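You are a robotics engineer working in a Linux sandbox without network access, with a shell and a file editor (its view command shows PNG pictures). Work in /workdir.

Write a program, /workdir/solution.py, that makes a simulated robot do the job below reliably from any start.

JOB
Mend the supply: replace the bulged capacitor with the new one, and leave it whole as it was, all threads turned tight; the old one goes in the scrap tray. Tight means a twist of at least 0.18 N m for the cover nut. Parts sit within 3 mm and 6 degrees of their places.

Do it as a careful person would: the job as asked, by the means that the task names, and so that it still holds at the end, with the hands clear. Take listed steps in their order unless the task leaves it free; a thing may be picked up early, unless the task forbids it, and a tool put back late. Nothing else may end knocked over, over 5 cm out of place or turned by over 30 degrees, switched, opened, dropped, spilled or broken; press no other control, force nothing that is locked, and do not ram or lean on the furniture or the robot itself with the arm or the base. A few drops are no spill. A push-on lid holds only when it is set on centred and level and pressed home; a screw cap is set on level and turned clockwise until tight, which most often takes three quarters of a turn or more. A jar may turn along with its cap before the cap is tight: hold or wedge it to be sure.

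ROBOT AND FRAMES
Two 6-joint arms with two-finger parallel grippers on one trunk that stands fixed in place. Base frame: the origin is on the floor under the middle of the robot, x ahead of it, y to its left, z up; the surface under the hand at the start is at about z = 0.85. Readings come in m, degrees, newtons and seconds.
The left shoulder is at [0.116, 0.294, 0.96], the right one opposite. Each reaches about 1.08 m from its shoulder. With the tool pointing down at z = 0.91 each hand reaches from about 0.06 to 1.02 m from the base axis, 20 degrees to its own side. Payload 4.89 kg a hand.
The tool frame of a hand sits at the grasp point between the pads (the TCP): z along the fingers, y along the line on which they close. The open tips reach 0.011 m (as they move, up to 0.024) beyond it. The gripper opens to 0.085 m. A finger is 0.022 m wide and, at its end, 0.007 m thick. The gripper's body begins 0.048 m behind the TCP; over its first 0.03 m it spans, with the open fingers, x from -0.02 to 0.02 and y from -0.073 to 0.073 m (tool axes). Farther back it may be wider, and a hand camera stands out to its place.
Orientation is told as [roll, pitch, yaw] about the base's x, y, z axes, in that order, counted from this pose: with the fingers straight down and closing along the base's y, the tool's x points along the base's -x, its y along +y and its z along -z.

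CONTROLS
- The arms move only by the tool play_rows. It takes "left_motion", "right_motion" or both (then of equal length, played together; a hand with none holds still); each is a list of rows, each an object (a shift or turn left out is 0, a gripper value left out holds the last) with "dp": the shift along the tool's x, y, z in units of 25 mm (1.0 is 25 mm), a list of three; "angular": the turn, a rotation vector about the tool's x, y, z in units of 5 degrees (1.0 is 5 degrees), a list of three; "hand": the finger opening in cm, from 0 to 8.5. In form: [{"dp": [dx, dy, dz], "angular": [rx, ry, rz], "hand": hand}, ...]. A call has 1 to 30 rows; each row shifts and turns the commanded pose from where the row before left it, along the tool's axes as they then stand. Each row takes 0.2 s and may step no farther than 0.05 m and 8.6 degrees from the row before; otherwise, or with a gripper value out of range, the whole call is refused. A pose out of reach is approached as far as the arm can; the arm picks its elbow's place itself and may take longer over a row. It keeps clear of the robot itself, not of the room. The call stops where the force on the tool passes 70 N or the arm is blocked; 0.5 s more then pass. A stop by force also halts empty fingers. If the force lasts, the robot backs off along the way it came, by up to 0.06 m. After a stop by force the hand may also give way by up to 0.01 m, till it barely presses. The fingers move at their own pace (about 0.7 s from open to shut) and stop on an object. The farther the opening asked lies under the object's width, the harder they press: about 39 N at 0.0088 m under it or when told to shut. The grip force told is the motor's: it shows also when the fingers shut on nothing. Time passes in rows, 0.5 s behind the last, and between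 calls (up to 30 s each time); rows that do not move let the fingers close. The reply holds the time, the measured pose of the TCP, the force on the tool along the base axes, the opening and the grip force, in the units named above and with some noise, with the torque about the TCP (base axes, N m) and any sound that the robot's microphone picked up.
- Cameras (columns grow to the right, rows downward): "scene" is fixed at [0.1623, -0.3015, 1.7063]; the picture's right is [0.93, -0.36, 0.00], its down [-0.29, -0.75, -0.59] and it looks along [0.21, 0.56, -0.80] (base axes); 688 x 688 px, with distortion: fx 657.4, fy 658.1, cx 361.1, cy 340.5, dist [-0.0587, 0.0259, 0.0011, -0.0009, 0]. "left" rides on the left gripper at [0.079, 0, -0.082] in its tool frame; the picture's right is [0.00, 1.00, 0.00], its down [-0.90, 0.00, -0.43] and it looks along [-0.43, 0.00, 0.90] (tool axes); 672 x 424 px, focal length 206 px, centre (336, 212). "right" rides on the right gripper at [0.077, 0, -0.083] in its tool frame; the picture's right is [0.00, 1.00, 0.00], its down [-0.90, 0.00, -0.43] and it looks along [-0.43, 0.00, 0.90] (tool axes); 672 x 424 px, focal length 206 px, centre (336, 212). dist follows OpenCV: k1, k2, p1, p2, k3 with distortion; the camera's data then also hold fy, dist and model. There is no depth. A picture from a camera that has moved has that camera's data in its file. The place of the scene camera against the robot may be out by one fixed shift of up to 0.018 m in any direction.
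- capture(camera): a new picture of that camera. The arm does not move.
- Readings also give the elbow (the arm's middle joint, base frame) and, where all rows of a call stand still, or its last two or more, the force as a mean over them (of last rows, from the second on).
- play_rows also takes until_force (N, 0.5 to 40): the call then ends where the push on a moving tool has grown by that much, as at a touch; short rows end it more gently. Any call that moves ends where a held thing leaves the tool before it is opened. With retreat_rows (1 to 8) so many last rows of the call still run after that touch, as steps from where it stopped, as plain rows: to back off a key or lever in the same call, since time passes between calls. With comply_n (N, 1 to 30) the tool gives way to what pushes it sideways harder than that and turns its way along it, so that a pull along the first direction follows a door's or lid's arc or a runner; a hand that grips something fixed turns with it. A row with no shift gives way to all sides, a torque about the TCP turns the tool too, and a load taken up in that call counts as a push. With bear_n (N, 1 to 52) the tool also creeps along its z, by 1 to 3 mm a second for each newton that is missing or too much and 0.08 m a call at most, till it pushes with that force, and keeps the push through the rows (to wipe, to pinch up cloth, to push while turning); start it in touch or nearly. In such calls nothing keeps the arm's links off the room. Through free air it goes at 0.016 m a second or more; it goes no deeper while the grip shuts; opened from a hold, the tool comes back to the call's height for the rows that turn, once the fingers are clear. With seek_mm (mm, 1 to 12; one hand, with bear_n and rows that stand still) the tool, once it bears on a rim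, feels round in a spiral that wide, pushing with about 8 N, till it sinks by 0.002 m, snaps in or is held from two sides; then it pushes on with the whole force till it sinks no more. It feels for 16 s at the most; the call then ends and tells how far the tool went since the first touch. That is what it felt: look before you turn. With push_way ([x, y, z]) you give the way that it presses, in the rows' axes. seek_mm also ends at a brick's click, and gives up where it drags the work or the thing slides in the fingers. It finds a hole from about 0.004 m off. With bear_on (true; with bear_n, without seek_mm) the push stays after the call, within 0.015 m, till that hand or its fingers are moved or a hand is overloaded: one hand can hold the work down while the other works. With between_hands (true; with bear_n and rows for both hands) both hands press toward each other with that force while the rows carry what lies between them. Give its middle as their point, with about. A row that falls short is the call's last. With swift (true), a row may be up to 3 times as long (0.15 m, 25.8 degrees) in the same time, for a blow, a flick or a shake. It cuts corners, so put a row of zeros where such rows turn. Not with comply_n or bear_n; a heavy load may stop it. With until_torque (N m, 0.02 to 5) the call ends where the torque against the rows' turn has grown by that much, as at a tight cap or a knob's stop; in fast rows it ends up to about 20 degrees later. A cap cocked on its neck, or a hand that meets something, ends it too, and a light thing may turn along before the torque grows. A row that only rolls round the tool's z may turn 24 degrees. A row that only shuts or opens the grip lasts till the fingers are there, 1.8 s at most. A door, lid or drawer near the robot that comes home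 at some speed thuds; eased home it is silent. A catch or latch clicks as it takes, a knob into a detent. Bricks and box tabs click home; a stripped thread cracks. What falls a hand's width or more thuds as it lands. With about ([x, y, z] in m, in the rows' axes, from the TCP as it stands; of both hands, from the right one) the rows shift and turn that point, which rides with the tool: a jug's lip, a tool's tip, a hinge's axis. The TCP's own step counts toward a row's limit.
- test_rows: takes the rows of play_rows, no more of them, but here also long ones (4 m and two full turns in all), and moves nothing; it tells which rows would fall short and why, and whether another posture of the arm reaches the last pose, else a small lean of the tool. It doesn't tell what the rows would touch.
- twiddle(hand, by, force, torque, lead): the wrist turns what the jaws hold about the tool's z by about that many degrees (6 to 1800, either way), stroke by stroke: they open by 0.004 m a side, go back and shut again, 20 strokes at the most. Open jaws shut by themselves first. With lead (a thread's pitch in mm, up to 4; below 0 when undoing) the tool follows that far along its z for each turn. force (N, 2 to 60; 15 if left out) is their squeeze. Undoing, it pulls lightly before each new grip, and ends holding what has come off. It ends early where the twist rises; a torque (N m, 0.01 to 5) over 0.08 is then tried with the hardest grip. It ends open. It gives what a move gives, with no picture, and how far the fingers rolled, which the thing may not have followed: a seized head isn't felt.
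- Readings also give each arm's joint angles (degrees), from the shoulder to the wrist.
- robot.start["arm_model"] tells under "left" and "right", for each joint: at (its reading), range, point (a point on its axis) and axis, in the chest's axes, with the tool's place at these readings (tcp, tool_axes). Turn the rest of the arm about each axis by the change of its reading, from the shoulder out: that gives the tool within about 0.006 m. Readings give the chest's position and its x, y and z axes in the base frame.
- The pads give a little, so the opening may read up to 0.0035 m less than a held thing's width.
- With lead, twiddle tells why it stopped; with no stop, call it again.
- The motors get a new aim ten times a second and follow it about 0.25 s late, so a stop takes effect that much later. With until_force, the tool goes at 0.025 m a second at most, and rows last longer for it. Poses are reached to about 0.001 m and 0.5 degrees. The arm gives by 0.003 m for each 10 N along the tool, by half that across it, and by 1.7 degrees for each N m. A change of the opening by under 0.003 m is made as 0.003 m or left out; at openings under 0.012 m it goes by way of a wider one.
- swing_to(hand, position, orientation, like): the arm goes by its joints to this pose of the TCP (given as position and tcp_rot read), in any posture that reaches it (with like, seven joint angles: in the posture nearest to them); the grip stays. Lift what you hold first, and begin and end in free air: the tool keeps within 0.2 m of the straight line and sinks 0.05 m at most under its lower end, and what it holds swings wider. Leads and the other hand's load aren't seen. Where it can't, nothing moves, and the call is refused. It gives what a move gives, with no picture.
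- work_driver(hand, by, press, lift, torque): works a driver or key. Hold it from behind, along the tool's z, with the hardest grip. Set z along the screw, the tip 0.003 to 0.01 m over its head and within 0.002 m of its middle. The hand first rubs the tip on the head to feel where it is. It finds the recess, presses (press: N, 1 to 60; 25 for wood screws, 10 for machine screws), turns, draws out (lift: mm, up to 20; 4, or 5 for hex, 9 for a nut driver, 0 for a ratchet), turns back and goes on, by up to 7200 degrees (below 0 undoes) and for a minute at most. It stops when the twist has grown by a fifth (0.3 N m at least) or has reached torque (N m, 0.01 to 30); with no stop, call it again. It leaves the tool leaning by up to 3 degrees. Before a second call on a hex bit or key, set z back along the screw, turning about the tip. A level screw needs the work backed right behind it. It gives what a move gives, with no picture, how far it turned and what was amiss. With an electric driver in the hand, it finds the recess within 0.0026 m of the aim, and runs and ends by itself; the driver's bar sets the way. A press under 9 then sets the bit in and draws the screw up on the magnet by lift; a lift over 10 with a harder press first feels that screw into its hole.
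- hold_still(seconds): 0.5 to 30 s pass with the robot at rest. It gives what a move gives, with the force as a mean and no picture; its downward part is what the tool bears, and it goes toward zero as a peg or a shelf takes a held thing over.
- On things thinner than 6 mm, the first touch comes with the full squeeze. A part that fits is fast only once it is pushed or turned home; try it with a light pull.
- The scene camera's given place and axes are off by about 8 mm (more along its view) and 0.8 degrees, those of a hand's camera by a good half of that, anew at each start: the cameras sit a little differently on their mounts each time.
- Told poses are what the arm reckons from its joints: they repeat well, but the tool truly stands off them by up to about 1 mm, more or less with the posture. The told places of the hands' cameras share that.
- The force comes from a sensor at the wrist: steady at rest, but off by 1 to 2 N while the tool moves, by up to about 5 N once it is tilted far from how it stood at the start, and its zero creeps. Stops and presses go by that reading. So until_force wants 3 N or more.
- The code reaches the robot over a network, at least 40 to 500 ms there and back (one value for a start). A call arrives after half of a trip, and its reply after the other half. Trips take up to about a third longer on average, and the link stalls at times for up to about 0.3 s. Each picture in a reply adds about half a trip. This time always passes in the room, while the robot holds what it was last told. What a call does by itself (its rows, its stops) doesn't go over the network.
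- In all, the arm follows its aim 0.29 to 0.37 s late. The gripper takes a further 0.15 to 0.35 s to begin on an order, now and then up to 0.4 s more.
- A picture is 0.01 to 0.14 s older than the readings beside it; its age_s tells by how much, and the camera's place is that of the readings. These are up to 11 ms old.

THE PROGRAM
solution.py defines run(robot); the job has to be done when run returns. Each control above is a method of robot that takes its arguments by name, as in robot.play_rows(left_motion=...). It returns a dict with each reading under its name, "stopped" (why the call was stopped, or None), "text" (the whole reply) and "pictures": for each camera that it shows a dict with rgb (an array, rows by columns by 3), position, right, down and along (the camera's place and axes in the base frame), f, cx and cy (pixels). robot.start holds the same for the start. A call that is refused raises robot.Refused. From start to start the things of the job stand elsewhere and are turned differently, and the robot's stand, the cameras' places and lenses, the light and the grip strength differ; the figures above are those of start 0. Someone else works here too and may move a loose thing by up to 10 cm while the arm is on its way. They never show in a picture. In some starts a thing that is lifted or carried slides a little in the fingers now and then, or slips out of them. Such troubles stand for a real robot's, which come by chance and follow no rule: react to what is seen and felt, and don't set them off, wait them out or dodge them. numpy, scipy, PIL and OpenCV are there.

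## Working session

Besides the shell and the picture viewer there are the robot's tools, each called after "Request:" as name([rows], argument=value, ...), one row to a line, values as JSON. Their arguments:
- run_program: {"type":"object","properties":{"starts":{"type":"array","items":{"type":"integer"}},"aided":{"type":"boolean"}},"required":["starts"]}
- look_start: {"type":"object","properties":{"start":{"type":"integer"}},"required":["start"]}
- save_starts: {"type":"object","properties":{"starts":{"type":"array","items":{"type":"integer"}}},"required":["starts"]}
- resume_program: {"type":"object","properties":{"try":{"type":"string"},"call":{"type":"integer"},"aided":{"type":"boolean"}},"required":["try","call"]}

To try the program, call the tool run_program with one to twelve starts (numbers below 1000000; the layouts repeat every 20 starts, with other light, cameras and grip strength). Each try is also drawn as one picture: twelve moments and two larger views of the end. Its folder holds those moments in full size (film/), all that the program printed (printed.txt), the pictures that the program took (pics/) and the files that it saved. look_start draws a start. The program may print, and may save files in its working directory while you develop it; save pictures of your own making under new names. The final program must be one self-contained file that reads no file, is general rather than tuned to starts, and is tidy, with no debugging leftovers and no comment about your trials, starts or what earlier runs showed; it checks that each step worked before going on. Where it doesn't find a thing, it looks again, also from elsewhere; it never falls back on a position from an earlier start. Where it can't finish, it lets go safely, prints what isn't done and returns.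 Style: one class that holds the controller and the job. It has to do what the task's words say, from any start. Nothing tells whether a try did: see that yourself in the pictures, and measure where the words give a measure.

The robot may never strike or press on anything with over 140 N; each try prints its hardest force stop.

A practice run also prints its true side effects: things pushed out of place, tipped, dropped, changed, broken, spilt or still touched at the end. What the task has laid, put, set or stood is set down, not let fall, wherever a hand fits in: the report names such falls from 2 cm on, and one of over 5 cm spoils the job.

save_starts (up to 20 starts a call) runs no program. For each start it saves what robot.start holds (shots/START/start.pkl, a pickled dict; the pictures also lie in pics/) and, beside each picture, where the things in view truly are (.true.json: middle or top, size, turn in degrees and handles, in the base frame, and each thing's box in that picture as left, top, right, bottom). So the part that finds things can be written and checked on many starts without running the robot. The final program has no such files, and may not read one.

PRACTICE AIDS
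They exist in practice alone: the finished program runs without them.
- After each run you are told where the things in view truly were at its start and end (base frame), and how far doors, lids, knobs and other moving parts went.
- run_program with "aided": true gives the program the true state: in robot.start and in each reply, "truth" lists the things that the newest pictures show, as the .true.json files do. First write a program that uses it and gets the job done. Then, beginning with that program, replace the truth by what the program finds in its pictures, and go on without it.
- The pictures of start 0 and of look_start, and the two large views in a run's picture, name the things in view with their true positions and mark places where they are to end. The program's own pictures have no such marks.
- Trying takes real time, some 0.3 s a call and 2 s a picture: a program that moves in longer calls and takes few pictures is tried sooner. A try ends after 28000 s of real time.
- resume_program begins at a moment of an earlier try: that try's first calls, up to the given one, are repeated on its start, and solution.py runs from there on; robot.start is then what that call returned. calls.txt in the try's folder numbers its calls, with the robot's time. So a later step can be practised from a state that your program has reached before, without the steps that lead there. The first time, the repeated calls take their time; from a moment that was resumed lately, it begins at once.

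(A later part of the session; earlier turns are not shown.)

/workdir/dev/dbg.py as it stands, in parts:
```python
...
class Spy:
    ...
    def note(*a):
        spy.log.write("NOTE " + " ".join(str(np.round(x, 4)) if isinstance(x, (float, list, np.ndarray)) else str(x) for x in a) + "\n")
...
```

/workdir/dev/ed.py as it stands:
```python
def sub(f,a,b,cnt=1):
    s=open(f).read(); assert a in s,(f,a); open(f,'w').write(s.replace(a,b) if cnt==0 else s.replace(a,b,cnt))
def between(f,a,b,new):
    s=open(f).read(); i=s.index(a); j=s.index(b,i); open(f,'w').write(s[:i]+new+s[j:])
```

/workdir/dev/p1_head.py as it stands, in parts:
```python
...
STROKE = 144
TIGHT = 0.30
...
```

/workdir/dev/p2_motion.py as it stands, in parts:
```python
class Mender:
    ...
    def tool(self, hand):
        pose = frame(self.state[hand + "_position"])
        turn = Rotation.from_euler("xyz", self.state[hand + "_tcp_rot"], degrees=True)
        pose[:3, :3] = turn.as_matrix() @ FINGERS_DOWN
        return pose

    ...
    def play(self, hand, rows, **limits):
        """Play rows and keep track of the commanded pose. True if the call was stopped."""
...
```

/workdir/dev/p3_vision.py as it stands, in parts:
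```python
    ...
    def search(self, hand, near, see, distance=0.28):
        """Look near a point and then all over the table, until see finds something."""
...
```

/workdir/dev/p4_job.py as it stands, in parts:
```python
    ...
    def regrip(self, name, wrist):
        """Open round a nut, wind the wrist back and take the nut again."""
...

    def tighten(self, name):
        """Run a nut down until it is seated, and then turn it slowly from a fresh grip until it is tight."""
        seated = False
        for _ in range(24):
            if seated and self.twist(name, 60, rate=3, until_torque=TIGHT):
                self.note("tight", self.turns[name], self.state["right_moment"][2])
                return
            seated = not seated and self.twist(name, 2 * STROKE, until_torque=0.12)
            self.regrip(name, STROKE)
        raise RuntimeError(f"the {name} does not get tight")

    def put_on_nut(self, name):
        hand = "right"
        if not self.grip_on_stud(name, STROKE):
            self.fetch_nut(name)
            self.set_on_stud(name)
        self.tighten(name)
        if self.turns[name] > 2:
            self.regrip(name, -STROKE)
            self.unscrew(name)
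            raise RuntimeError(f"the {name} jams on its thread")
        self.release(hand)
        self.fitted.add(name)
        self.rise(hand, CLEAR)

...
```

```bash
cd /workdir/dev; sed -n 341,660p p4_job.py; cat dbg.py
```

```text
            self.lift_cover(pose, self.choose_place(hand, "cover"))
            self.park(hand)
        raise RuntimeError("the cover does not lie flat")

    def take_off_cover(self):
        hand = "right"
        if "cover" in self.fitted:
            self.lift_cover(self.supply[hand], self.choose_place(hand, "cover"))
            self.park(hand)
        else:
            self.lay_cover_flat()

    def put_on_cover(self):
        hand = "right"
        in_hand = self.lift_cover(self.lay_cover_flat())
        self.travel(hand, raised(self.cover_home @ np.linalg.inv(in_hand), 0.025), height=CARRY)
        for shift in spiral(0.0017):
            view = self.look(hand)
            seen = self.cover_in_view(view, view.tool @ in_hand)
            goal = self.cover_home @ frame(shift) @ np.linalg.inv(seen) @ view.tool
            self.move(hand, raised(goal, 0.02))
            high = self.lower(hand, goal)
            self.note("cover high", high, shift, show6(np.linalg.inv(view.tool) @ seen @ frame(turn=(180, 0, 0))))
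            if high < 0.0025:
                break
            self.move(hand, raised(goal, 0.025))
        else:
            raise RuntimeError("the cover does not go onto its studs")
        self.release(hand, 0.02)
        seen = self.cover_in_view(self.look(hand), self.cover_home)
        self.note("cover off", show6(np.linalg.inv(self.cover_home) @ seen))
        if np.linalg.norm(apply(seen - self.cover_home, rectangle(LABEL)), axis=1).max() > 0.004:
            raise RuntimeError("the cover does not sit as it did")
        self.fitted.add("cover")
        self.rise(hand, CLEAR)

    # The old capacitor

    def see_bulged(self):
        """Where along the row of sockets a stained top stands, upright or leaning, or None."""
        hand, row = "left", np.linspace(SOCKETS[0], SOCKETS[-1], 47)
        view = self.look_down_on(hand, self.at(hand, 0, 0, CAN_TOP), 0.16)
        top = np.r_[circle(0.003, count=12), circle(0.006, count=24), circle(0.009, count=36)]
        tops = np.array([self.at(hand, 0, y, CAN_TOP) + top for y in row])
        brown = sample(view.yellow / (view.grey + 20), project(view, tops)).mean(1)
        self.note("brown", brown.max() - min(brown[0], brown[-1]), row[brown.argmax()])
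        return row[brown.argmax()] if brown.max() - min(brown[0], brown[-1]) > 0.135 else None

    def find_tray(self):
        hand = "left"
        near = self.places.get("tray", self.at(hand, 0, 0.22, -COVER_HEIGHT))
        tray = self.search(hand, near, self.see_tray, 0.21)
        if tray is None:
            raise RuntimeError("the scrap tray is not to be seen")
        self.places["tray"] = tray.pose[:3, 3]
        return tray

    def scrap_old(self):
        hand, name = "left", "old capacitor"
        self.rest("right")
        if self.find_tray().filled and name not in self.fitted:
            return
        top = self.see_bulged()
        if top is not None:
            if self.socket is None:
                self.socket = min(SOCKETS, key=lambda socket: abs(socket - top))
            middle = self.at(hand, 0, (self.socket + top) / 2, CAN_TOP)
            grip = tool_pose(middle - 0.001 * UP, self.easy_yaw(hand, middle, bearing(self.supply[hand][:3, 1])))
            self.travel(hand, raised(grip, 0.04), opening=0.042)
            self.reach(hand, grip, name)
            self.grasp(hand, name, 2 * CAN_RADIUS, CAN_LENGTH + PIN_LENGTH - 0.001, self.places["tray"])
            self.fitted.discard(name)
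            self.move(hand, raised(grip, 0.03), step=0.002)
        elif self.socket is None:
            raise RuntimeError("no bulged capacitor is to be seen")
        else:
            self.pick_loose(hand, name, self.locate(hand, name), self.places["tray"], leans=(0,))
        tray = self.find_tray().pose
        middle = tray[:3, 3] + self.held[hand].height * UP
        self.set_down(hand, tool_pose(middle, self.easy_yaw(hand, middle, bearing(tray[:3, 0]))))
        if not self.find_tray().filled:
            raise RuntimeError("the old capacitor is not in the scrap tray")

    def read_polarity(self):
        """Find the frame of a seated capacitor's top, with x toward the white bar beside the empty socket."""
        hand = "left"
        top = self.supply[hand] @ frame((0, self.socket, CAN_TOP))
        view = self.look_down_on(hand, top[:3, 3] - CAN_LENGTH * UP, 0.16)
        bar = np.array([(0.0115, y, -CAN_LENGTH) for y in np.linspace(-0.009, 0.009, 10)])
        options = [top @ frame(turn=turn * UP) for turn in (0, 90, 180, 270)]
        light = [np.median(sample(view.grey, project(view, apply(option, bar)))) for option in options]
        self.note("bar", light)
        if max(light) < 1.5 * np.median(light):
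            raise RuntimeError("the mark beside the socket is not to be seen")
        self.seat = options[int(np.argmax(light))]

    # The new capacitor

    @staticmethod
    def end_blue(view, middle, along):
        """How blue the end face of a lying capacitor is: the one with the pins is blue, the top is not."""
        end = frame(middle, along * UP) @ frame((CAN_LENGTH / 2, 0, 0), (0, 90, 0))
        face = apply(end, np.r_[circle(0.004, count=12), circle(0.0075, count=24)])
        return np.median(sample(view.blue / (view.grey + 20), project(view, face)))

    def sleeve_points(self, view, middle):
        """The points of the lying capacitor's sleeve, as a view shows them at the height of its axis."""
        points = np.append(middle[:2], self.table + CAN_RADIUS + 0.002) + grid(0.036, 0.001)
        points = points[sample(self.likeness(view, "new capacitor"), project(view, points)) > 0.66]
        if len(points) < 120:
            raise RuntimeError("the new capacitor is no longer where it was")
        return points

    def locate_new(self):
        """The lying capacitor's frame, with x toward its pins, and a picture of it from above."""
        hand, name = "right", "new capacitor"
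        self.places.setdefault(name, self.at(hand, 0, -0.15, -COVER_HEIGHT))
        pose = self.put_right(name).pose
        yaw = self.easy_yaw(hand, pose[:3, 3], bearing(pose[:3, 2]) + 90)
        view = self.look_down_on(hand, pose[:3, 3], yaw=yaw)
        middle, length, width, along = self.box(self.sleeve_points(view, pose[:3, 3]))
        self.note("box", length, width, along, middle * 1000)
        if not (0.031 < length < 0.065 and width < 0.04):
            raise RuntimeError("the new capacitor is no longer where it was")
        middle[2] = self.table + CAN_RADIUS
        ends = [(self.look_down_on(hand, middle + 0.12 * toward(way), yaw=yaw), way) for way in (along, along + 180)]
        side, along = max(ends, key=lambda end: self.end_blue(end[0], middle, end[1]))
        self.note("blue", [self.end_blue(end[0], middle, end[1]) for end in ends])
        pose = frame(middle, along * UP)
        local = apply(np.linalg.inv(pose), self.sleeve_points(side, middle))
        across = local[(np.abs(local[:, 0] - CAN_LENGTH / 2) < 0.008) & (np.abs(local[:, 1]) < 0.02), 1]
        if len(across) < 50:
            raise RuntimeError("the new capacitor is no longer where it was")
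        self.note("across", across.min(), across.max())
        return pose @ frame((0, (across.min() + across.max()) / 2, 0)), view

    def lying_grip(self, origin, gaps, lean):
        """A grip that leans round the lying capacitor's axis: its pose, its opening, its depth past the axis."""
        room = np.clip((gaps - 0.013) / 2, 0.0015, 0.003 if lean else 0.01)
        dip = (CAN_RADIUS + room.max() + FINGER) * np.sin(np.radians(abs(lean)))
        depth = CAN_RADIUS - max(0.003, 0.0015 + dip)
        position = apply(origin @ frame(turn=(lean, 0, 0)), (0, (room[0] - room[1]) / 2, TIP - depth))
        pose = tool_pose(position, self.within_range("right", position, bearing(-origin[:3, 0])), lean * origin[:3, 0])
        return pose, 2 * CAN_RADIUS + room.sum(), depth

    def pick_new(self):
        """Take the lying capacitor by its pin end. Gives the frame of its top in the tool's frame."""
        hand, name = "right", "new capacitor"
        for _ in range(3):
            can, view = self.locate_new()
            origin = can @ frame((CAN_LENGTH / 2 - CAN_GRIP, 0, 0))
            gaps = self.gaps(view, origin, CAN_RADIUS)
            away = can[:3, 1] * np.sign(gaps[0] - gaps[1])
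            self.note("gaps", gaps, can[:3, 3], bearing(can[:3, 0]))
            if min(gaps) >= 0.013 or max(gaps) < 0.022 or (can[:3, 3] + 0.02 * away)[0] < self.edge + 0.015:
                break
            self.roll_aside(can[:3, 3], away)
        lean = min(range(-20, 21, 5), key=lambda option: (
            self.crowding(hand, *self.lying_grip(origin, gaps, option)[:2]) + 0.0002 * abs(option)))
        self.note("lean", lean, [self.crowding(hand, *self.lying_grip(origin, gaps, option)[:2]) for option in range(-20, 21, 5)])
        grip, opening, depth = self.lying_grip(origin, gaps, lean)
        self.move(hand, raised(grip @ frame(-0.04 * UP), 0.07), opening)
        self.move(hand, grip @ frame(-0.04 * UP))
        if self.end_blue(self.look(hand), can[:3, 3], bearing(can[:3, 0])) < 0.1:
            raise RuntimeError("the new capacitor is no longer where it was")
        self.reach(hand, grip, name, short=0.005)
        self.grasp(hand, name, 2 * CAN_RADIUS, CAN_RADIUS + TIP - depth)
        return frame((CAN_GRIP - CAN_LENGTH, 0, TIP - depth), (0, -90, 0))

    def roll_aside(self, middle, away):
        """Roll the lying capacitor under the shut fingertips, to make room for a finger."""
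        hand = "right"
        start = tool_pose(middle - 0.006 * away + (CAN_RADIUS + TIP) * UP, self.easy_yaw(hand, middle, bearing(away)))
        self.travel(hand, raised(start, 0.03), opening=0)
        if abs(self.lower(hand, start)) < 0.003:
            pressed = raised(self.tool(hand), -0.001)
            self.press(hand, pressed)
            self.press(hand, frame(0.026 * away) @ pressed)
        self.move(hand, raised(self.aim[hand], 0.01), step=0.002)

    def meeting_place(self):
        return self.at("right", 0.0, -0.24, 0.08 - COVER_HEIGHT)

    def hand_over(self, in_hand):
        """Pass the capacitor to the left hand, which takes it by its top."""
        name, place = "new capacitor", self.meeting_place()
        self.rise("right", CARRY)
        self.move("right", tool_pose(place + 0.04 * UP, 90))
        self.move("right", tool_pose(place, 90, (45, 0, 0)))
        can = self.tool("right") @ in_hand
        grip = tool_pose(apply(can, TOP_GRIP * UP), 0, (-45, 0, 0))
        self.move("left", grip @ frame(-0.15 * UP), opening=0.05)
        self.move("left", grip @ frame(-0.045 * UP))
        seen = self.fit_new(self.look("left"), can, [0.002, 0.002, 0.002, 2, 2, 0.01], 0.012)
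        if seen is None:
            raise RuntimeError("the new capacitor is not seen in the right hand")
        self.note("in right", show6(np.linalg.inv(can) @ seen))
        stripe = np.linalg.inv(grip) @ seen
        wrist = self.wrist("left", self.seat[:3, 3], yaw_and_lean(self.seat @ np.linalg.inv(stripe))[0])
        grip = tool_pose(apply(seen, TOP_GRIP * UP), np.clip(wrist, -160, 160) - wrist, (-45, 0, 0))
        self.reach("left", grip, name)
        self.grasp("left", name, 2 * CAN_RADIUS, 0.045, lean=45)
        self.release("right", 0.02)
        self.move("right", self.aim["right"] @ frame(-0.07 * UP))
        self.rest("right")

    def held_new(self):
        """The frame of the capacitor's top in the left tool's frame."""
        view = self.look("left")
        guess = view.tool @ frame(TOP_GRIP * UP, (180, 0, 0))
        can = self.fit_new(view, guess, [0.002, 0.0005, 0.002, 0.3, 2, 0.01], 0.008)
        if can is None:
            raise RuntimeError("the new capacitor is not seen in the left hand")
        self.note("held", show6(np.linalg.inv(guess) @ can))
        return np.linalg.inv(view.tool) @ can

    def has_slid(self, in_hand):
        view = self.look("left")
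        guess = view.tool @ in_hand
        can, (hits,) = self.fit_part(view, [(view.red, circle(DISC_RADIUS))], guess, IN_PLANE, (3, 2, 2))
        self.note("slid", hits, (can - guess)[:3, 3] * 1000)
        return hits < 0.5 or np.linalg.norm((can - guess)[:3, 3]) > 0.0008

    def start_in_socket(self):
        """Bring the capacitor's pins so far into the socket that it holds against a light pull."""
        hand = "left"
        for _ in range(4):
            in_hand = self.held_new()
            goal = raised(self.seat @ np.linalg.inv(in_hand), PIN_LENGTH)
            self.travel(hand, raised(goal, 0.012), height=0.15)
            if not self.has_slid(in_hand):
                self.lower(hand, goal, beyond=0.009)
                self.play(hand, [{}] * 3, bear_n=12, seek_mm=4)
                self.play(hand, [{}] * 8, bear_n=24, comply_n=2)
                self.ease(hand)
                self.note("deep", self.tool(hand)[2, 3] - goal[2, 3])
                if self.feel(hand, raised(self.aim[hand], 0.005), 3, step=0.0005):
                    return
            self.travel(hand, tool_pose(self.meeting_place() + 0.07 * UP, 0, (-45, 0, 0)), height=0.15)
        raise RuntimeError("the new capacitor does not go into its socket")

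    def press_home(self):
        """Press on the capacitor's top with shut fingers until it stands as low as the others."""
        hand, top = "left", self.seat[:3, 3]
        goal = tool_pose(top + TIP * UP, self.easy_yaw(hand, top, bearing(self.seat[:3, 0])))
        self.travel(hand, raised(goal, 0.03), opening=0)
        if self.lower(hand, goal) < -0.003:
            self.fitted.discard("new capacitor")
            raise RuntimeError("the new capacitor is not in its socket")
        for force, play in ((33, 0.001), (50, 0.002)):
            self.play(hand, [{}] * 8, bear_n=force, comply_n=3)
            high = self.tool(hand)[2, 3] - goal[2, 3]
            self.note("pressed", high)
            if abs(high) < play:
                self.ease(hand)
                return
        raise RuntimeError("the new capacitor does not go home")

    def plug_in_new(self):
        hand, name = "left", "new capacitor"
        if name not in self.fitted:
            self.rest(hand)
            self.hand_over(self.pick_new())
            self.start_in_socket()
            self.release(hand, 0.008)
            self.fitted.add(name)
        self.press_home()
        self.rest(hand)

    # The whole job

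    def note(self, *things):
        pass

    def clear_hands(self):
        """Draw both hands back, and set down what they hold."""
        for hand in sorted(SIDE, key=lambda hand: self.held[hand] is not None):
            self.back_off(hand)
            if self.held[hand]:
                self.park(hand)
            self.rest(hand)

    def attempt(self, step, *arguments):
        """Do a step, and begin it anew with empty hands when something goes wrong. True once it is done."""
        for count in range(8):
            try:
                if count:
                    self.clear_hands()
                step(*arguments)
                return True
            except (RuntimeError, self.robot.Refused) as trouble:
                print(f"Trouble: {trouble}")
                self.note("TROUBLE", trouble)
        return False

    def run(self):
        steps = [("find the supply", self.find_supply),
                 ("take off the right nut", self.take_off_nut, "right nut"),
                 ("take off the left nut", self.take_off_nut, "left nut"),
                 ("take off the cover", self.take_off_cover),
                 ("scrap the old capacitor", self.scrap_old),
                 ("read the socket's polarity", self.read_polarity),
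                 ("plug in the new capacitor", self.plug_in_new),
                 ("put on the cover", self.put_on_cover),
                 ("tighten the left nut", self.put_on_nut, "left nut"),
                 ("tighten the right nut", self.put_on_nut, "right nut")]
        while steps and self.attempt(*steps[0][1:]):
            self.note("DONE", steps[0][0])
            steps.pop(0)
        self.attempt(self.clear_hands)
        print("Not done: " + ", ".join(step[0] for step in steps) if steps else "Done.")


def run(robot):
    Mender(robot).run()


# ---- development logging ----
DROPS = []; CHECK = "order"
import re, pickle, traceback, sys, time
np.set_printoptions(precision=4, suppress=True, linewidth=220)
class Spy:
    def __init__(s, robot):
        s.r = robot; s.start = robot.start; s.Refused = robot.Refused; s.n = 0; s.log = open("log.txt", "w"); s.rec = []; s.m = None
        s.done = set(); s.rng = np.random.default_rng(int(robot.start["pictures"]["right"]["rgb"].sum()))
    def where(s):
        return ">".join(f.name for f in traceback.extract_stack()[:-2] if f.name not in ("run", "<module>", "<lambda>", "call", "play", "main", "wrapper", "_bootstrap") and "solution" in f.filename)
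    def want_drop(s, name, k):
        if name != "play_rows" or len(k) != 1: return None
        h = list(k)[0].split("_")[0]; held = s.m.held[h]; rows = k[h + "_motion"]; w = s.where()
        if not held or not w.endswith("move") or len(rows) < 3 or "clear_hands" in w or "put_right" in w: return None
        hit = [d for d in DROPS if re.search(d[0], w + " " + held.name + " " + h)]
        if not hit or hit[0][0] in s.done or s.rng.random() > hit[0][1]: return None
        s.done.add(hit[0][0]); i = int(s.rng.integers(int(len(rows) * hit[0][2]), len(rows)))
        rows = [dict(r) for r in rows[:i + 3]]; rows[max(len(rows) - 3, 0)]["hand"] = min(held.width * 100 + 3, 8.5); k[h + "_motion"] = rows
        s.log.write(f"NOTE DROP {held.name} {w}\n")
        return h
    def __getattr__(s, name):
        def call(**k):
            fall = s.want_drop(name, k)
            o = getattr(s.r, name)(**k); s.n += 1
            if fall:
                o = s.r.play_rows(**{fall + "_motion": [{}] * 3})
                o = dict(s.r.play_rows(**{fall + "_motion": [{}]})); o["stopped"] = "test drop"; o[fall + "_grip_width"] = 0.0
            h = k.get("camera") or ("left" if "left_motion" in k else "right")
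            if name == "capture":
                s.log.write(f"{s.n} PIC {h} {s.where()}\n")
            else:
                x = {a: b for a, b in k.items() if "motion" not in a}
                s.log.write(f"{s.n} t{o['time_s']:.0f} {h[0]} {s.where()} {x} p{o[h+'_position']} r{o[h+'_tcp_rot']} F{o[h+'_force']} M{o[h+'_moment']} w{o[h+'_grip_width']} g{o[h+'_gripper_force']} j7 {o[h+'_joint angles'][6]} {'STOP '+str(o['stopped'])[:60] if o['stopped'] else ''} {o.get('heard') or ''}\n")
            s.log.flush()
            s.rec.append(dict(n=s.n, name=name, hand=h, where=s.where(), o={a: b for a, b in o.items() if a not in ("pictures",)}))
            return o
        return call
def run(robot):
    spy = Spy(robot); m = Mender(spy); spy.m = m
    def note(*a):
        spy.log.write("NOTE " + " ".join(str(np.round(x, 4)) if isinstance(x, (float, list, np.ndarray)) else str(x) for x in a) + "\n")
    m.note = note
    if CHECK == "order":
        put = m.put_on_nut
        def put2(name):
            put(name)
            if name == "left nut":
                for _ in range(4): m.robot.hold_still(seconds=30)
                torque_check(m, ["left nut"])
        m.put_on_nut = put2
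    try:
        m.run()
        if CHECK: torque_check(m, ["left nut", "right nut"])
    except Exception:
        traceback.print_exc(file=sys.stdout)
    keep = {k: v for k, v in m.__dict__.items() if k not in ("robot", "state") and not callable(v)}
    pickle.dump(dict(rec=spy.rec, m=keep, truth=robot.start.get("truth")), open("rec.pkl", "wb"))
    spy.log.close()
def show6(T):
    y = bearing(T[:3, 0]); T = T @ frame(turn=-y * UP)
    return np.round(np.r_[T[:3,3]*1e3, Rotation.from_matrix(T[:3,:3]).as_rotvec(degrees=True)[:2], y], 2)
def torque_check(m, names=STUDS):
    def yaw(name):
        ts = [t for t in m.robot.capture(camera="right")["truth"] if t["name"] == "cover nut"]
        t = min(ts, key=lambda t: np.linalg.norm(np.array(t["centre"]) - m.nut_bottom(name)))
        return t.get("turn", t.get("yaw"))
    for name in names:
        out = []
        for torque in (0.18, 0.24, 0.30, 0.36):
            m.travel("right", raised(m.nut_grip(m.nut_bottom(name), STROKE), 0.035), opening=0.04, height=0.12)
            out.append(yaw(name))
            m.grip_on_stud(name, STROKE); m.twist(name, 45, rate=1.5, until_torque=torque); m.release("right"); m.rise("right", 0.12)
        m.travel("right", raised(m.nut_grip(m.nut_bottom(name), STROKE), 0.035), opening=0.04, height=0.12)
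        m.note("CHECK", name, str(out + [yaw(name)]))
    m.rest("right")
```

```bash
cd /workdir/dev; cat ed.py; cat qs.py; grep -n "seek_mm\|start_in_socket" ../runs/033*/log.txt 2>/dev/null | cut -c1-260 | head -30; ls ../runs | tail -15
```

```text
def sub(f,a,b,cnt=1):
    s=open(f).read(); assert a in s,(f,a); open(f,'w').write(s.replace(a,b) if cnt==0 else s.replace(a,b,cnt))
def between(f,a,b,new):
    s=open(f).read(); i=s.index(a); j=s.index(b,i); open(f,'w').write(s[:i]+new+s[j:])
import sys,re,glob,os
for r in sorted(glob.glob('/workdir/runs/'+sys.argv[1]+'*')):
    o=[]
    for l in open(r+'/log.txt'):
        if not re.match(r'NOTE (cover high|nut high|tight|deep|pressed|lean |cover off|CHECK|TROUBLE)',l): continue
        w=l.split(); n=re.findall(r'-?\d+\.?\d*(?:e-?\d+)?',l)
        if w[1]=='tight': o.append('T%.2f'%float(n[0]))
        elif w[1]=='TROUBLE': o.append('!')
        elif w[1]=='CHECK': o.append('['+' '.join('%d'%((float(x)-float(n[0])+180)%360-180) for x in n[1:])+']')
        elif w[1]=='lean': o.append('L'+n[0])
        elif w[2]=='off': o.append('off(%s,%s)'%(n[0],n[1]))
        else: o.append(w[1][0]+'%.1f'%(float(n[0])*1e3))
    print(os.path.basename(r)[9:],' '.join(o))
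../runs/033_start73/log.txt:355:313 PIC left attempt>plug_in_new>start_in_socket>held_new>look
../runs/033_start73/log.txt:357:314 t630 l attempt>plug_in_new>start_in_socket>travel>rise>move {} p[0.4148, -0.2387, 1.0003] r[-45.1, 0.1, 0.1] F[-1.7, 0.4, -1.4] M[-0.19, -0.08, 0.24] w0.0248 g36.4 j7 51.1  
../runs/033_start73/log.txt:358:315 t635 l attempt>plug_in_new>start_in_socket>travel>move {} p[0.4165, -0.0406, 1.0008] r[0.1, 1.0, 117.7] F[-0.4, -0.6, -0.9] M[0.11, -0.08, 0.02] w0.0248 g36.7 j7 156.5  
../runs/033_start73/log.txt:359:316 t636 l attempt>plug_in_new>start_in_socket>travel>move {} p[0.4169, -0.0409, 0.94] r[0.1, 1.0, 117.7] F[-0.1, -0.2, -0.5] M[0.03, -0.04, 0.03] w0.0248 g37.1 j7 156.4  
../runs/033_start73/log.txt:360:317 PIC left attempt>plug_in_new>start_in_socket>has_slid>look
../runs/033_start73/log.txt:362:318 t640 l attempt>plug_in_new>start_in_socket>lower>feel {'until_force': 4.0} p[0.417, -0.0406, 0.9284] r[0.1, 0.9, 117.8] F[-0.2, 0.2, 0.4] M[0.04, -0.06, 0.09] w0.0248 g36.5 j7 156.5 STOP stopped in row 16 (left hand): the fo
../runs/033_start73/log.txt:363:319 t658 l attempt>plug_in_new>start_in_socket {'bear_n': 12, 'seek_mm': 4} p[0.4193, -0.0461, 0.9255] r[-0.7, -0.4, 119.1] F[1.3, 7.2, 5.4] M[0.34, -0.12, 0.07] w0.0248 g36.5 j7 158.6  
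../runs/033_start73/log.txt:364:320 t660 l attempt>plug_in_new>start_in_socket {'bear_n': 24, 'comply_n': 2} p[0.4197, -0.0466, 0.9242] r[0.1, 0.7, 119.7] F[-1.0, 2.6, 24.9] M[0.31, 0.02, 0.17] w0.0248 g36.5 j7 158.7  
../runs/033_start73/log.txt:365:321 t662 l attempt>plug_in_new>start_in_socket>ease>press {} p[0.4199, -0.0464, 0.9242] r[0.4, 0.9, 119.5] F[2.3, -1.8, 6.7] M[-0.07, -0.07, 0.17] w0.0248 g37.1 j7 158.4  
../runs/033_start73/log.txt:367:322 t664 l attempt>plug_in_new>start_in_socket>feel {'until_force': 3} p[0.4197, -0.0464, 0.9242] r[0.3, 0.9, 119.7] F[2.5, -0.3, 0.0] M[0.04, -0.13, 0.13] w0.0248 g36.6 j7 158.6 STOP stopped in row 8 (left hand): the force on t
../runs/033_start74/log.txt:263:235 PIC left attempt>plug_in_new>start_in_socket>held_new>look
../runs/033_start74/log.txt:265:236 t503 l attempt>plug_in_new>start_in_socket>travel>rise>move {} p[0.4655, -0.2415, 1.0007] r[-45.0, -0.2, 0.2] F[-3.0, 1.9, -1.1] M[-0.31, -0.31, 0.35] w0.0248 g36.8 j7 48.3  
../runs/033_start74/log.txt:266:237 t510 l attempt>plug_in_new>start_in_socket>travel>move {} p[0.4651, -0.0409, 1.0001] r[0.1, 1.4, 172.9] F[0.6, 0.5, -0.3] M[-0.05, 0.08, -0.02] w0.0248 g36.6 j7 -150.8  
../runs/033_start74/log.txt:267:238 t511 l attempt>plug_in_new>start_in_socket>travel>move {} p[0.4658, -0.0403, 0.9406] r[0.2, 1.4, 172.4] F[-0.3, 0.6, -0.2] M[-0.07, -0.04, 0.01] w0.0248 g36.6 j7 -151.4  
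../runs/033_start74/log.txt:268:239 PIC left attempt>plug_in_new>start_in_socket>has_slid>look
../runs/033_start74/log.txt:270:240 t516 l attempt>plug_in_new>start_in_socket>lower>feel {'until_force': 4.0} p[0.4657, -0.0404, 0.9266] r[0.3, 1.1, 172.4] F[0.3, 0.1, 0.5] M[-0.05, -0.04, 0.02] w0.0248 g36.1 j7 -151.5 STOP stopped in row 18 (left hand): the 
../runs/033_start74/log.txt:271:241 t533 l attempt>plug_in_new>start_in_socket {'bear_n': 12, 'seek_mm': 4} p[0.4678, -0.041, 0.9218] r[0.1, 1.1, 170.1] F[0.0, 1.6, 9.5] M[0.1, 0.08, -0.06] w0.0245 g37.0 j7 -153.8  
../runs/033_start74/log.txt:272:242 t536 l attempt>plug_in_new>start_in_socket {'bear_n': 24, 'comply_n': 2} p[0.4673, -0.0407, 0.9204] r[0.3, 1.5, 170.1] F[-1.3, 1.7, 25.1] M[0.1, 0.05, -0.04] w0.0245 g36.3 j7 -153.8  snap
../runs/033_start74/log.txt:273:243 t537 l attempt>plug_in_new>start_in_socket>ease>press {} p[0.4672, -0.0407, 0.9204] r[0.2, 1.6, 170.1] F[1.9, -1.5, 6.9] M[-0.02, -0.09, -0.02] w0.0245 g36.2 j7 -153.8  
../runs/033_start74/log.txt:275:244 t540 l attempt>plug_in_new>start_in_socket>feel {'until_force': 3} p[0.4673, -0.0408, 0.9205] r[0.2, 1.4, 170.1] F[1.4, -1.2, 0.1] M[0.02, -0.04, -0.02] w0.0245 g36.3 j7 -153.8 STOP stopped in row 8 (left hand): the force on
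../runs/033_start76/log.txt:207:189 PIC left attempt>plug_in_new>start_in_socket>held_new>look
../runs/033_start76/log.txt:209:190 t452 l attempt>plug_in_new>start_in_socket>travel>rise>move {} p[0.3647, -0.1918, 1.0004] r[-45.0, -0.1, 0.0] F[-0.4, 0.1, -1.0] M[-0.15, -0.01, 0.02] w0.0248 g38.7 j7 50.7  
../runs/033_start76/log.txt:210:191 t456 l attempt>plug_in_new>start_in_socket>travel>move {} p[0.366, 0.0105, 0.9996] r[-0.1, 0.4, -83.4] F[0.0, 0.0, -0.3] M[0.0, -0.01, -0.01] w0.0248 g39.1 j7 -45.3  
../runs/033_start76/log.txt:211:192 t458 l attempt>plug_in_new>start_in_socket>travel>move {} p[0.3663, 0.0099, 0.9399] r[-0.1, 0.4, -83.3] F[-0.1, 0.5, 0.2] M[-0.07, -0.01, 0.01] w0.0248 g38.5 j7 -45.2  
../runs/033_start76/log.txt:212:193 PIC left attempt>plug_in_new>start_in_socket>has_slid>look
../runs/033_start76/log.txt:214:194 t462 l attempt>plug_in_new>start_in_socket>lower>feel {'until_force': 4.0} p[0.3664, 0.01, 0.9265] r[-0.1, 0.4, -83.4] F[-0.1, 0.5, 0.9] M[-0.05, -0.05, -0.02] w0.0248 g38.8 j7 -45.2 STOP stopped in row 17 (left hand): the f
../runs/033_start76/log.txt:215:195 t476 l attempt>plug_in_new>start_in_socket {'bear_n': 12, 'seek_mm': 4} p[0.3681, 0.0132, 0.9236] r[-2.2, 0.9, -81.4] F[-1.2, 0.5, 1.0] M[-0.15, -0.05, -0.03] w0.0248 g39.1 j7 -44.2 STOP stopped in row 3 (left hand): it sank
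../runs/033_start76/log.txt:216:196 t479 l attempt>plug_in_new>start_in_socket {'bear_n': 24, 'comply_n': 2} p[0.3677, 0.0128, 0.9209] r[-2.1, 0.9, -81.5] F[0.2, -0.6, 23.3] M[-0.06, -0.1, 0.0] w0.0248 g38.8 j7 -44.3  snap
../runs/033_start76/log.txt:217:197 t480 l attempt>plug_in_new>start_in_socket>ease>press {} p[0.3674, 0.0126, 0.9208] r[-1.8, 1.1, -81.5] F[3.4, -3.2, 6.6] M[-0.11, -0.22, 0.0] w0.0248 g39.0 j7 -44.0  
../runs/033_start76/log.txt:219:198 t482 l attempt>plug_in_new>start_in_socket>feel {'until_force': 3} p[0.3674, 0.0128, 0.9209] r[-1.7, 0.9, -81.5] F[0.9, -2.7, 0.3] M[-0.16, -0.06, 0.0] w0.0248 g39.0 j7 -44.1 STOP stopped in row 3 (left hand): the force on t
031_start52
031_start53
031_start54
032_start56
032_start57
032_start58
032_start59
032_start60
032_start61
032_start62
032_start63
032_start71
033_start73
033_start74
033_start76
```

```bash
cd /workdir/dev; cat > t13.py <<'E'
import sys,re,glob,os,numpy as np
for r in sorted(sum([glob.glob('/workdir/runs/'+a+'*') for a in sys.argv[1:]],[])):
    L=[l for l in open(r+'/log.txt') if 'start_in_socket' in l and 'PIC' not in l or l.startswith('NOTE deep')]
    P=lambda l:np.array(eval(re.search(r' p(\[.*?\])',l).group(1)))*1e3
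    T=lambda l:int(re.search(r' t(\d+) ',l).group(1))
    for i,l in enumerate(L):
        if l.startswith('NOTE deep'):
            goal=P(L[i-1])[2]-float(l.split()[2])*1e3
            j=max(k for k in range(i) if 'lower>feel' in L[k])
            print(os.path.basename(r)[9:],'%.1f'%(P(L[j])[2]-goal),' | '.join('%ds xy%.1f z%.1f %s'%(T(L[k])-T(L[k-1]),np.linalg.norm((P(L[k])-P(L[j]))[:2]),P(L[k])[2]-goal,('snap' if 'snap' in L[k] else '')+(re.search(r'hand\): (.{0,12})',L[k]).group(1) if 'hand):' in L[k] else '')) for k in range(j+1,i-1)))
E
python3 t13.py 030 031 032 033
```

```text
44 -0.1 18s xy3.0 z-3.1  | 3s xy3.2 z-6.6 
45 1.1 17s xy4.0 z-4.9  | 2s xy2.3 z-6.7 snap
46 -1.4 8s xy2.3 z-3.2 it sank and  | 3s xy1.4 z-7.2 snap
47 -1.2 7s xy1.3 z-2.8 it sank and  | 3s xy0.9 z-7.1 snap
48 -1.0 14s xy2.5 z-4.7 it sank and  | 2s xy1.5 z-7.1 snap
49 -1.3 17s xy1.1 z-5.3  | 2s xy0.9 z-8.4 snap
55 -1.2 17s xy1.9 z-5.9  | 2s xy0.8 z-8.4 snap
50 -1.3 13s xy1.0 z-4.4 it sank and  | 3s xy0.4 z-7.9 snap
52 -1.4 7s xy1.3 z-2.8 it sank and  | 2s xy1.2 z-7.2 snap
53 -1.7 16s xy3.9 z-7.2 snapit sank and  | 3s xy3.7 z-7.4 
56 -0.9 18s xy1.6 z-4.1  | 2s xy1.5 z-6.7 snap
57 -0.5 7s xy1.6 z-2.4 it sank and  | 2s xy1.6 z-7.2 snap
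58 -1.1 7s xy2.2 z-2.7 it sank and  | 2s xy1.7 z-5.2 
59 0.5 18s xy1.3 z-4.4  | 2s xy1.3 z-8.8 snap
60 -1.3 18s xy1.7 z-4.8  | 2s xy0.8 z-8.3 snap
61 -1.0 17s xy0.8 z-4.6  | 2s xy0.6 z-8.9 snap
62 -1.0 7s xy2.0 z-2.7 it sank and  | 3s xy2.3 z-4.2 
63 -0.6 7s xy2.4 z-2.1 it sank and  | 2s xy2.2 z-3.9 
71 -1.1 17s xy1.7 z-4.3  | 3s xy0.7 z-8.3 snap
73 0.4 18s xy6.0 z-2.5  | 2s xy6.6 z-3.8 
74 -1.5 17s xy2.2 z-6.3  | 3s xy1.6 z-7.7 snap
76 -1.6 14s xy3.6 z-4.5 it sank and  | 3s xy3.1 z-7.2 snap
```

```bash
cd /workdir/dev; cp -r v25 /tmp/v25 2>/dev/null; mkdir -p v33; cp p1_head.py p2_motion.py p3_vision.py p4_job.py v33/; python3 - <<'E'
from ed import *
between('p4_job.py','    def tighten(self, name):','    def put_on_nut(self, name):','''    def wind_up(self, name):
        """Turn a seated nut in small steps, and measure the twist at rest after each. True once it is tight."""
        for count in range(20):
            self.twist(name, 3)
            twist = -self.robot.hold_still(seconds=0.5)["right_moment"][2]
            if twist >= TIGHT:
                self.note("tight", self.turns[name], count, twist)
                return True
        return False

    def tighten(self, name):
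        """Run a nut down until it is seated, and then turn it from a fresh grip until it is tight."""
        seated = name in self.fitted
        for _ in range(24):
            if seated and self.wind_up(name):
                return
            seated = not seated and self.twist(name, 2 * STROKE, until_torque=0.12)
            self.regrip(name, STROKE)
        raise RuntimeError(f"the {name} does not get tight")

''')
sub('p4_job.py','''                 ("tighten the left nut", self.put_on_nut, "left nut"),
                 ("tighten the right nut", self.put_on_nut, "right nut")]''','''                 ("screw on the left nut", self.put_on_nut, "left nut"),
                 ("screw on the right nut", self.put_on_nut, "right nut"),
                 ("retighten the left nut", self.put_on_nut, "left nut"),
                 ("retighten the right nut", self.put_on_nut, "right nut")]''')
sub('p4_job.py','''                self.play(hand, [{}] * 3, bear_n=12, seek_mm=4)
''','''                self.play(hand, [{}] * 8, bear_n=12, comply_n=2)
                if self.tool(hand)[2, 3] > goal[2, 3] - 0.002:
                    self.play(hand, [{}] * 3, bear_n=12, seek_mm=4)
''')
sub('dbg.py','CHECK = "order"','CHECK = True')
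sub('qs.py',"o.append('T%.2f'%float(n[0]))","o.append('T%.2f/%s'%(float(n[0]),n[1]))")
E
./build.sh dbg
```

```text
1467 ../solution.py
```

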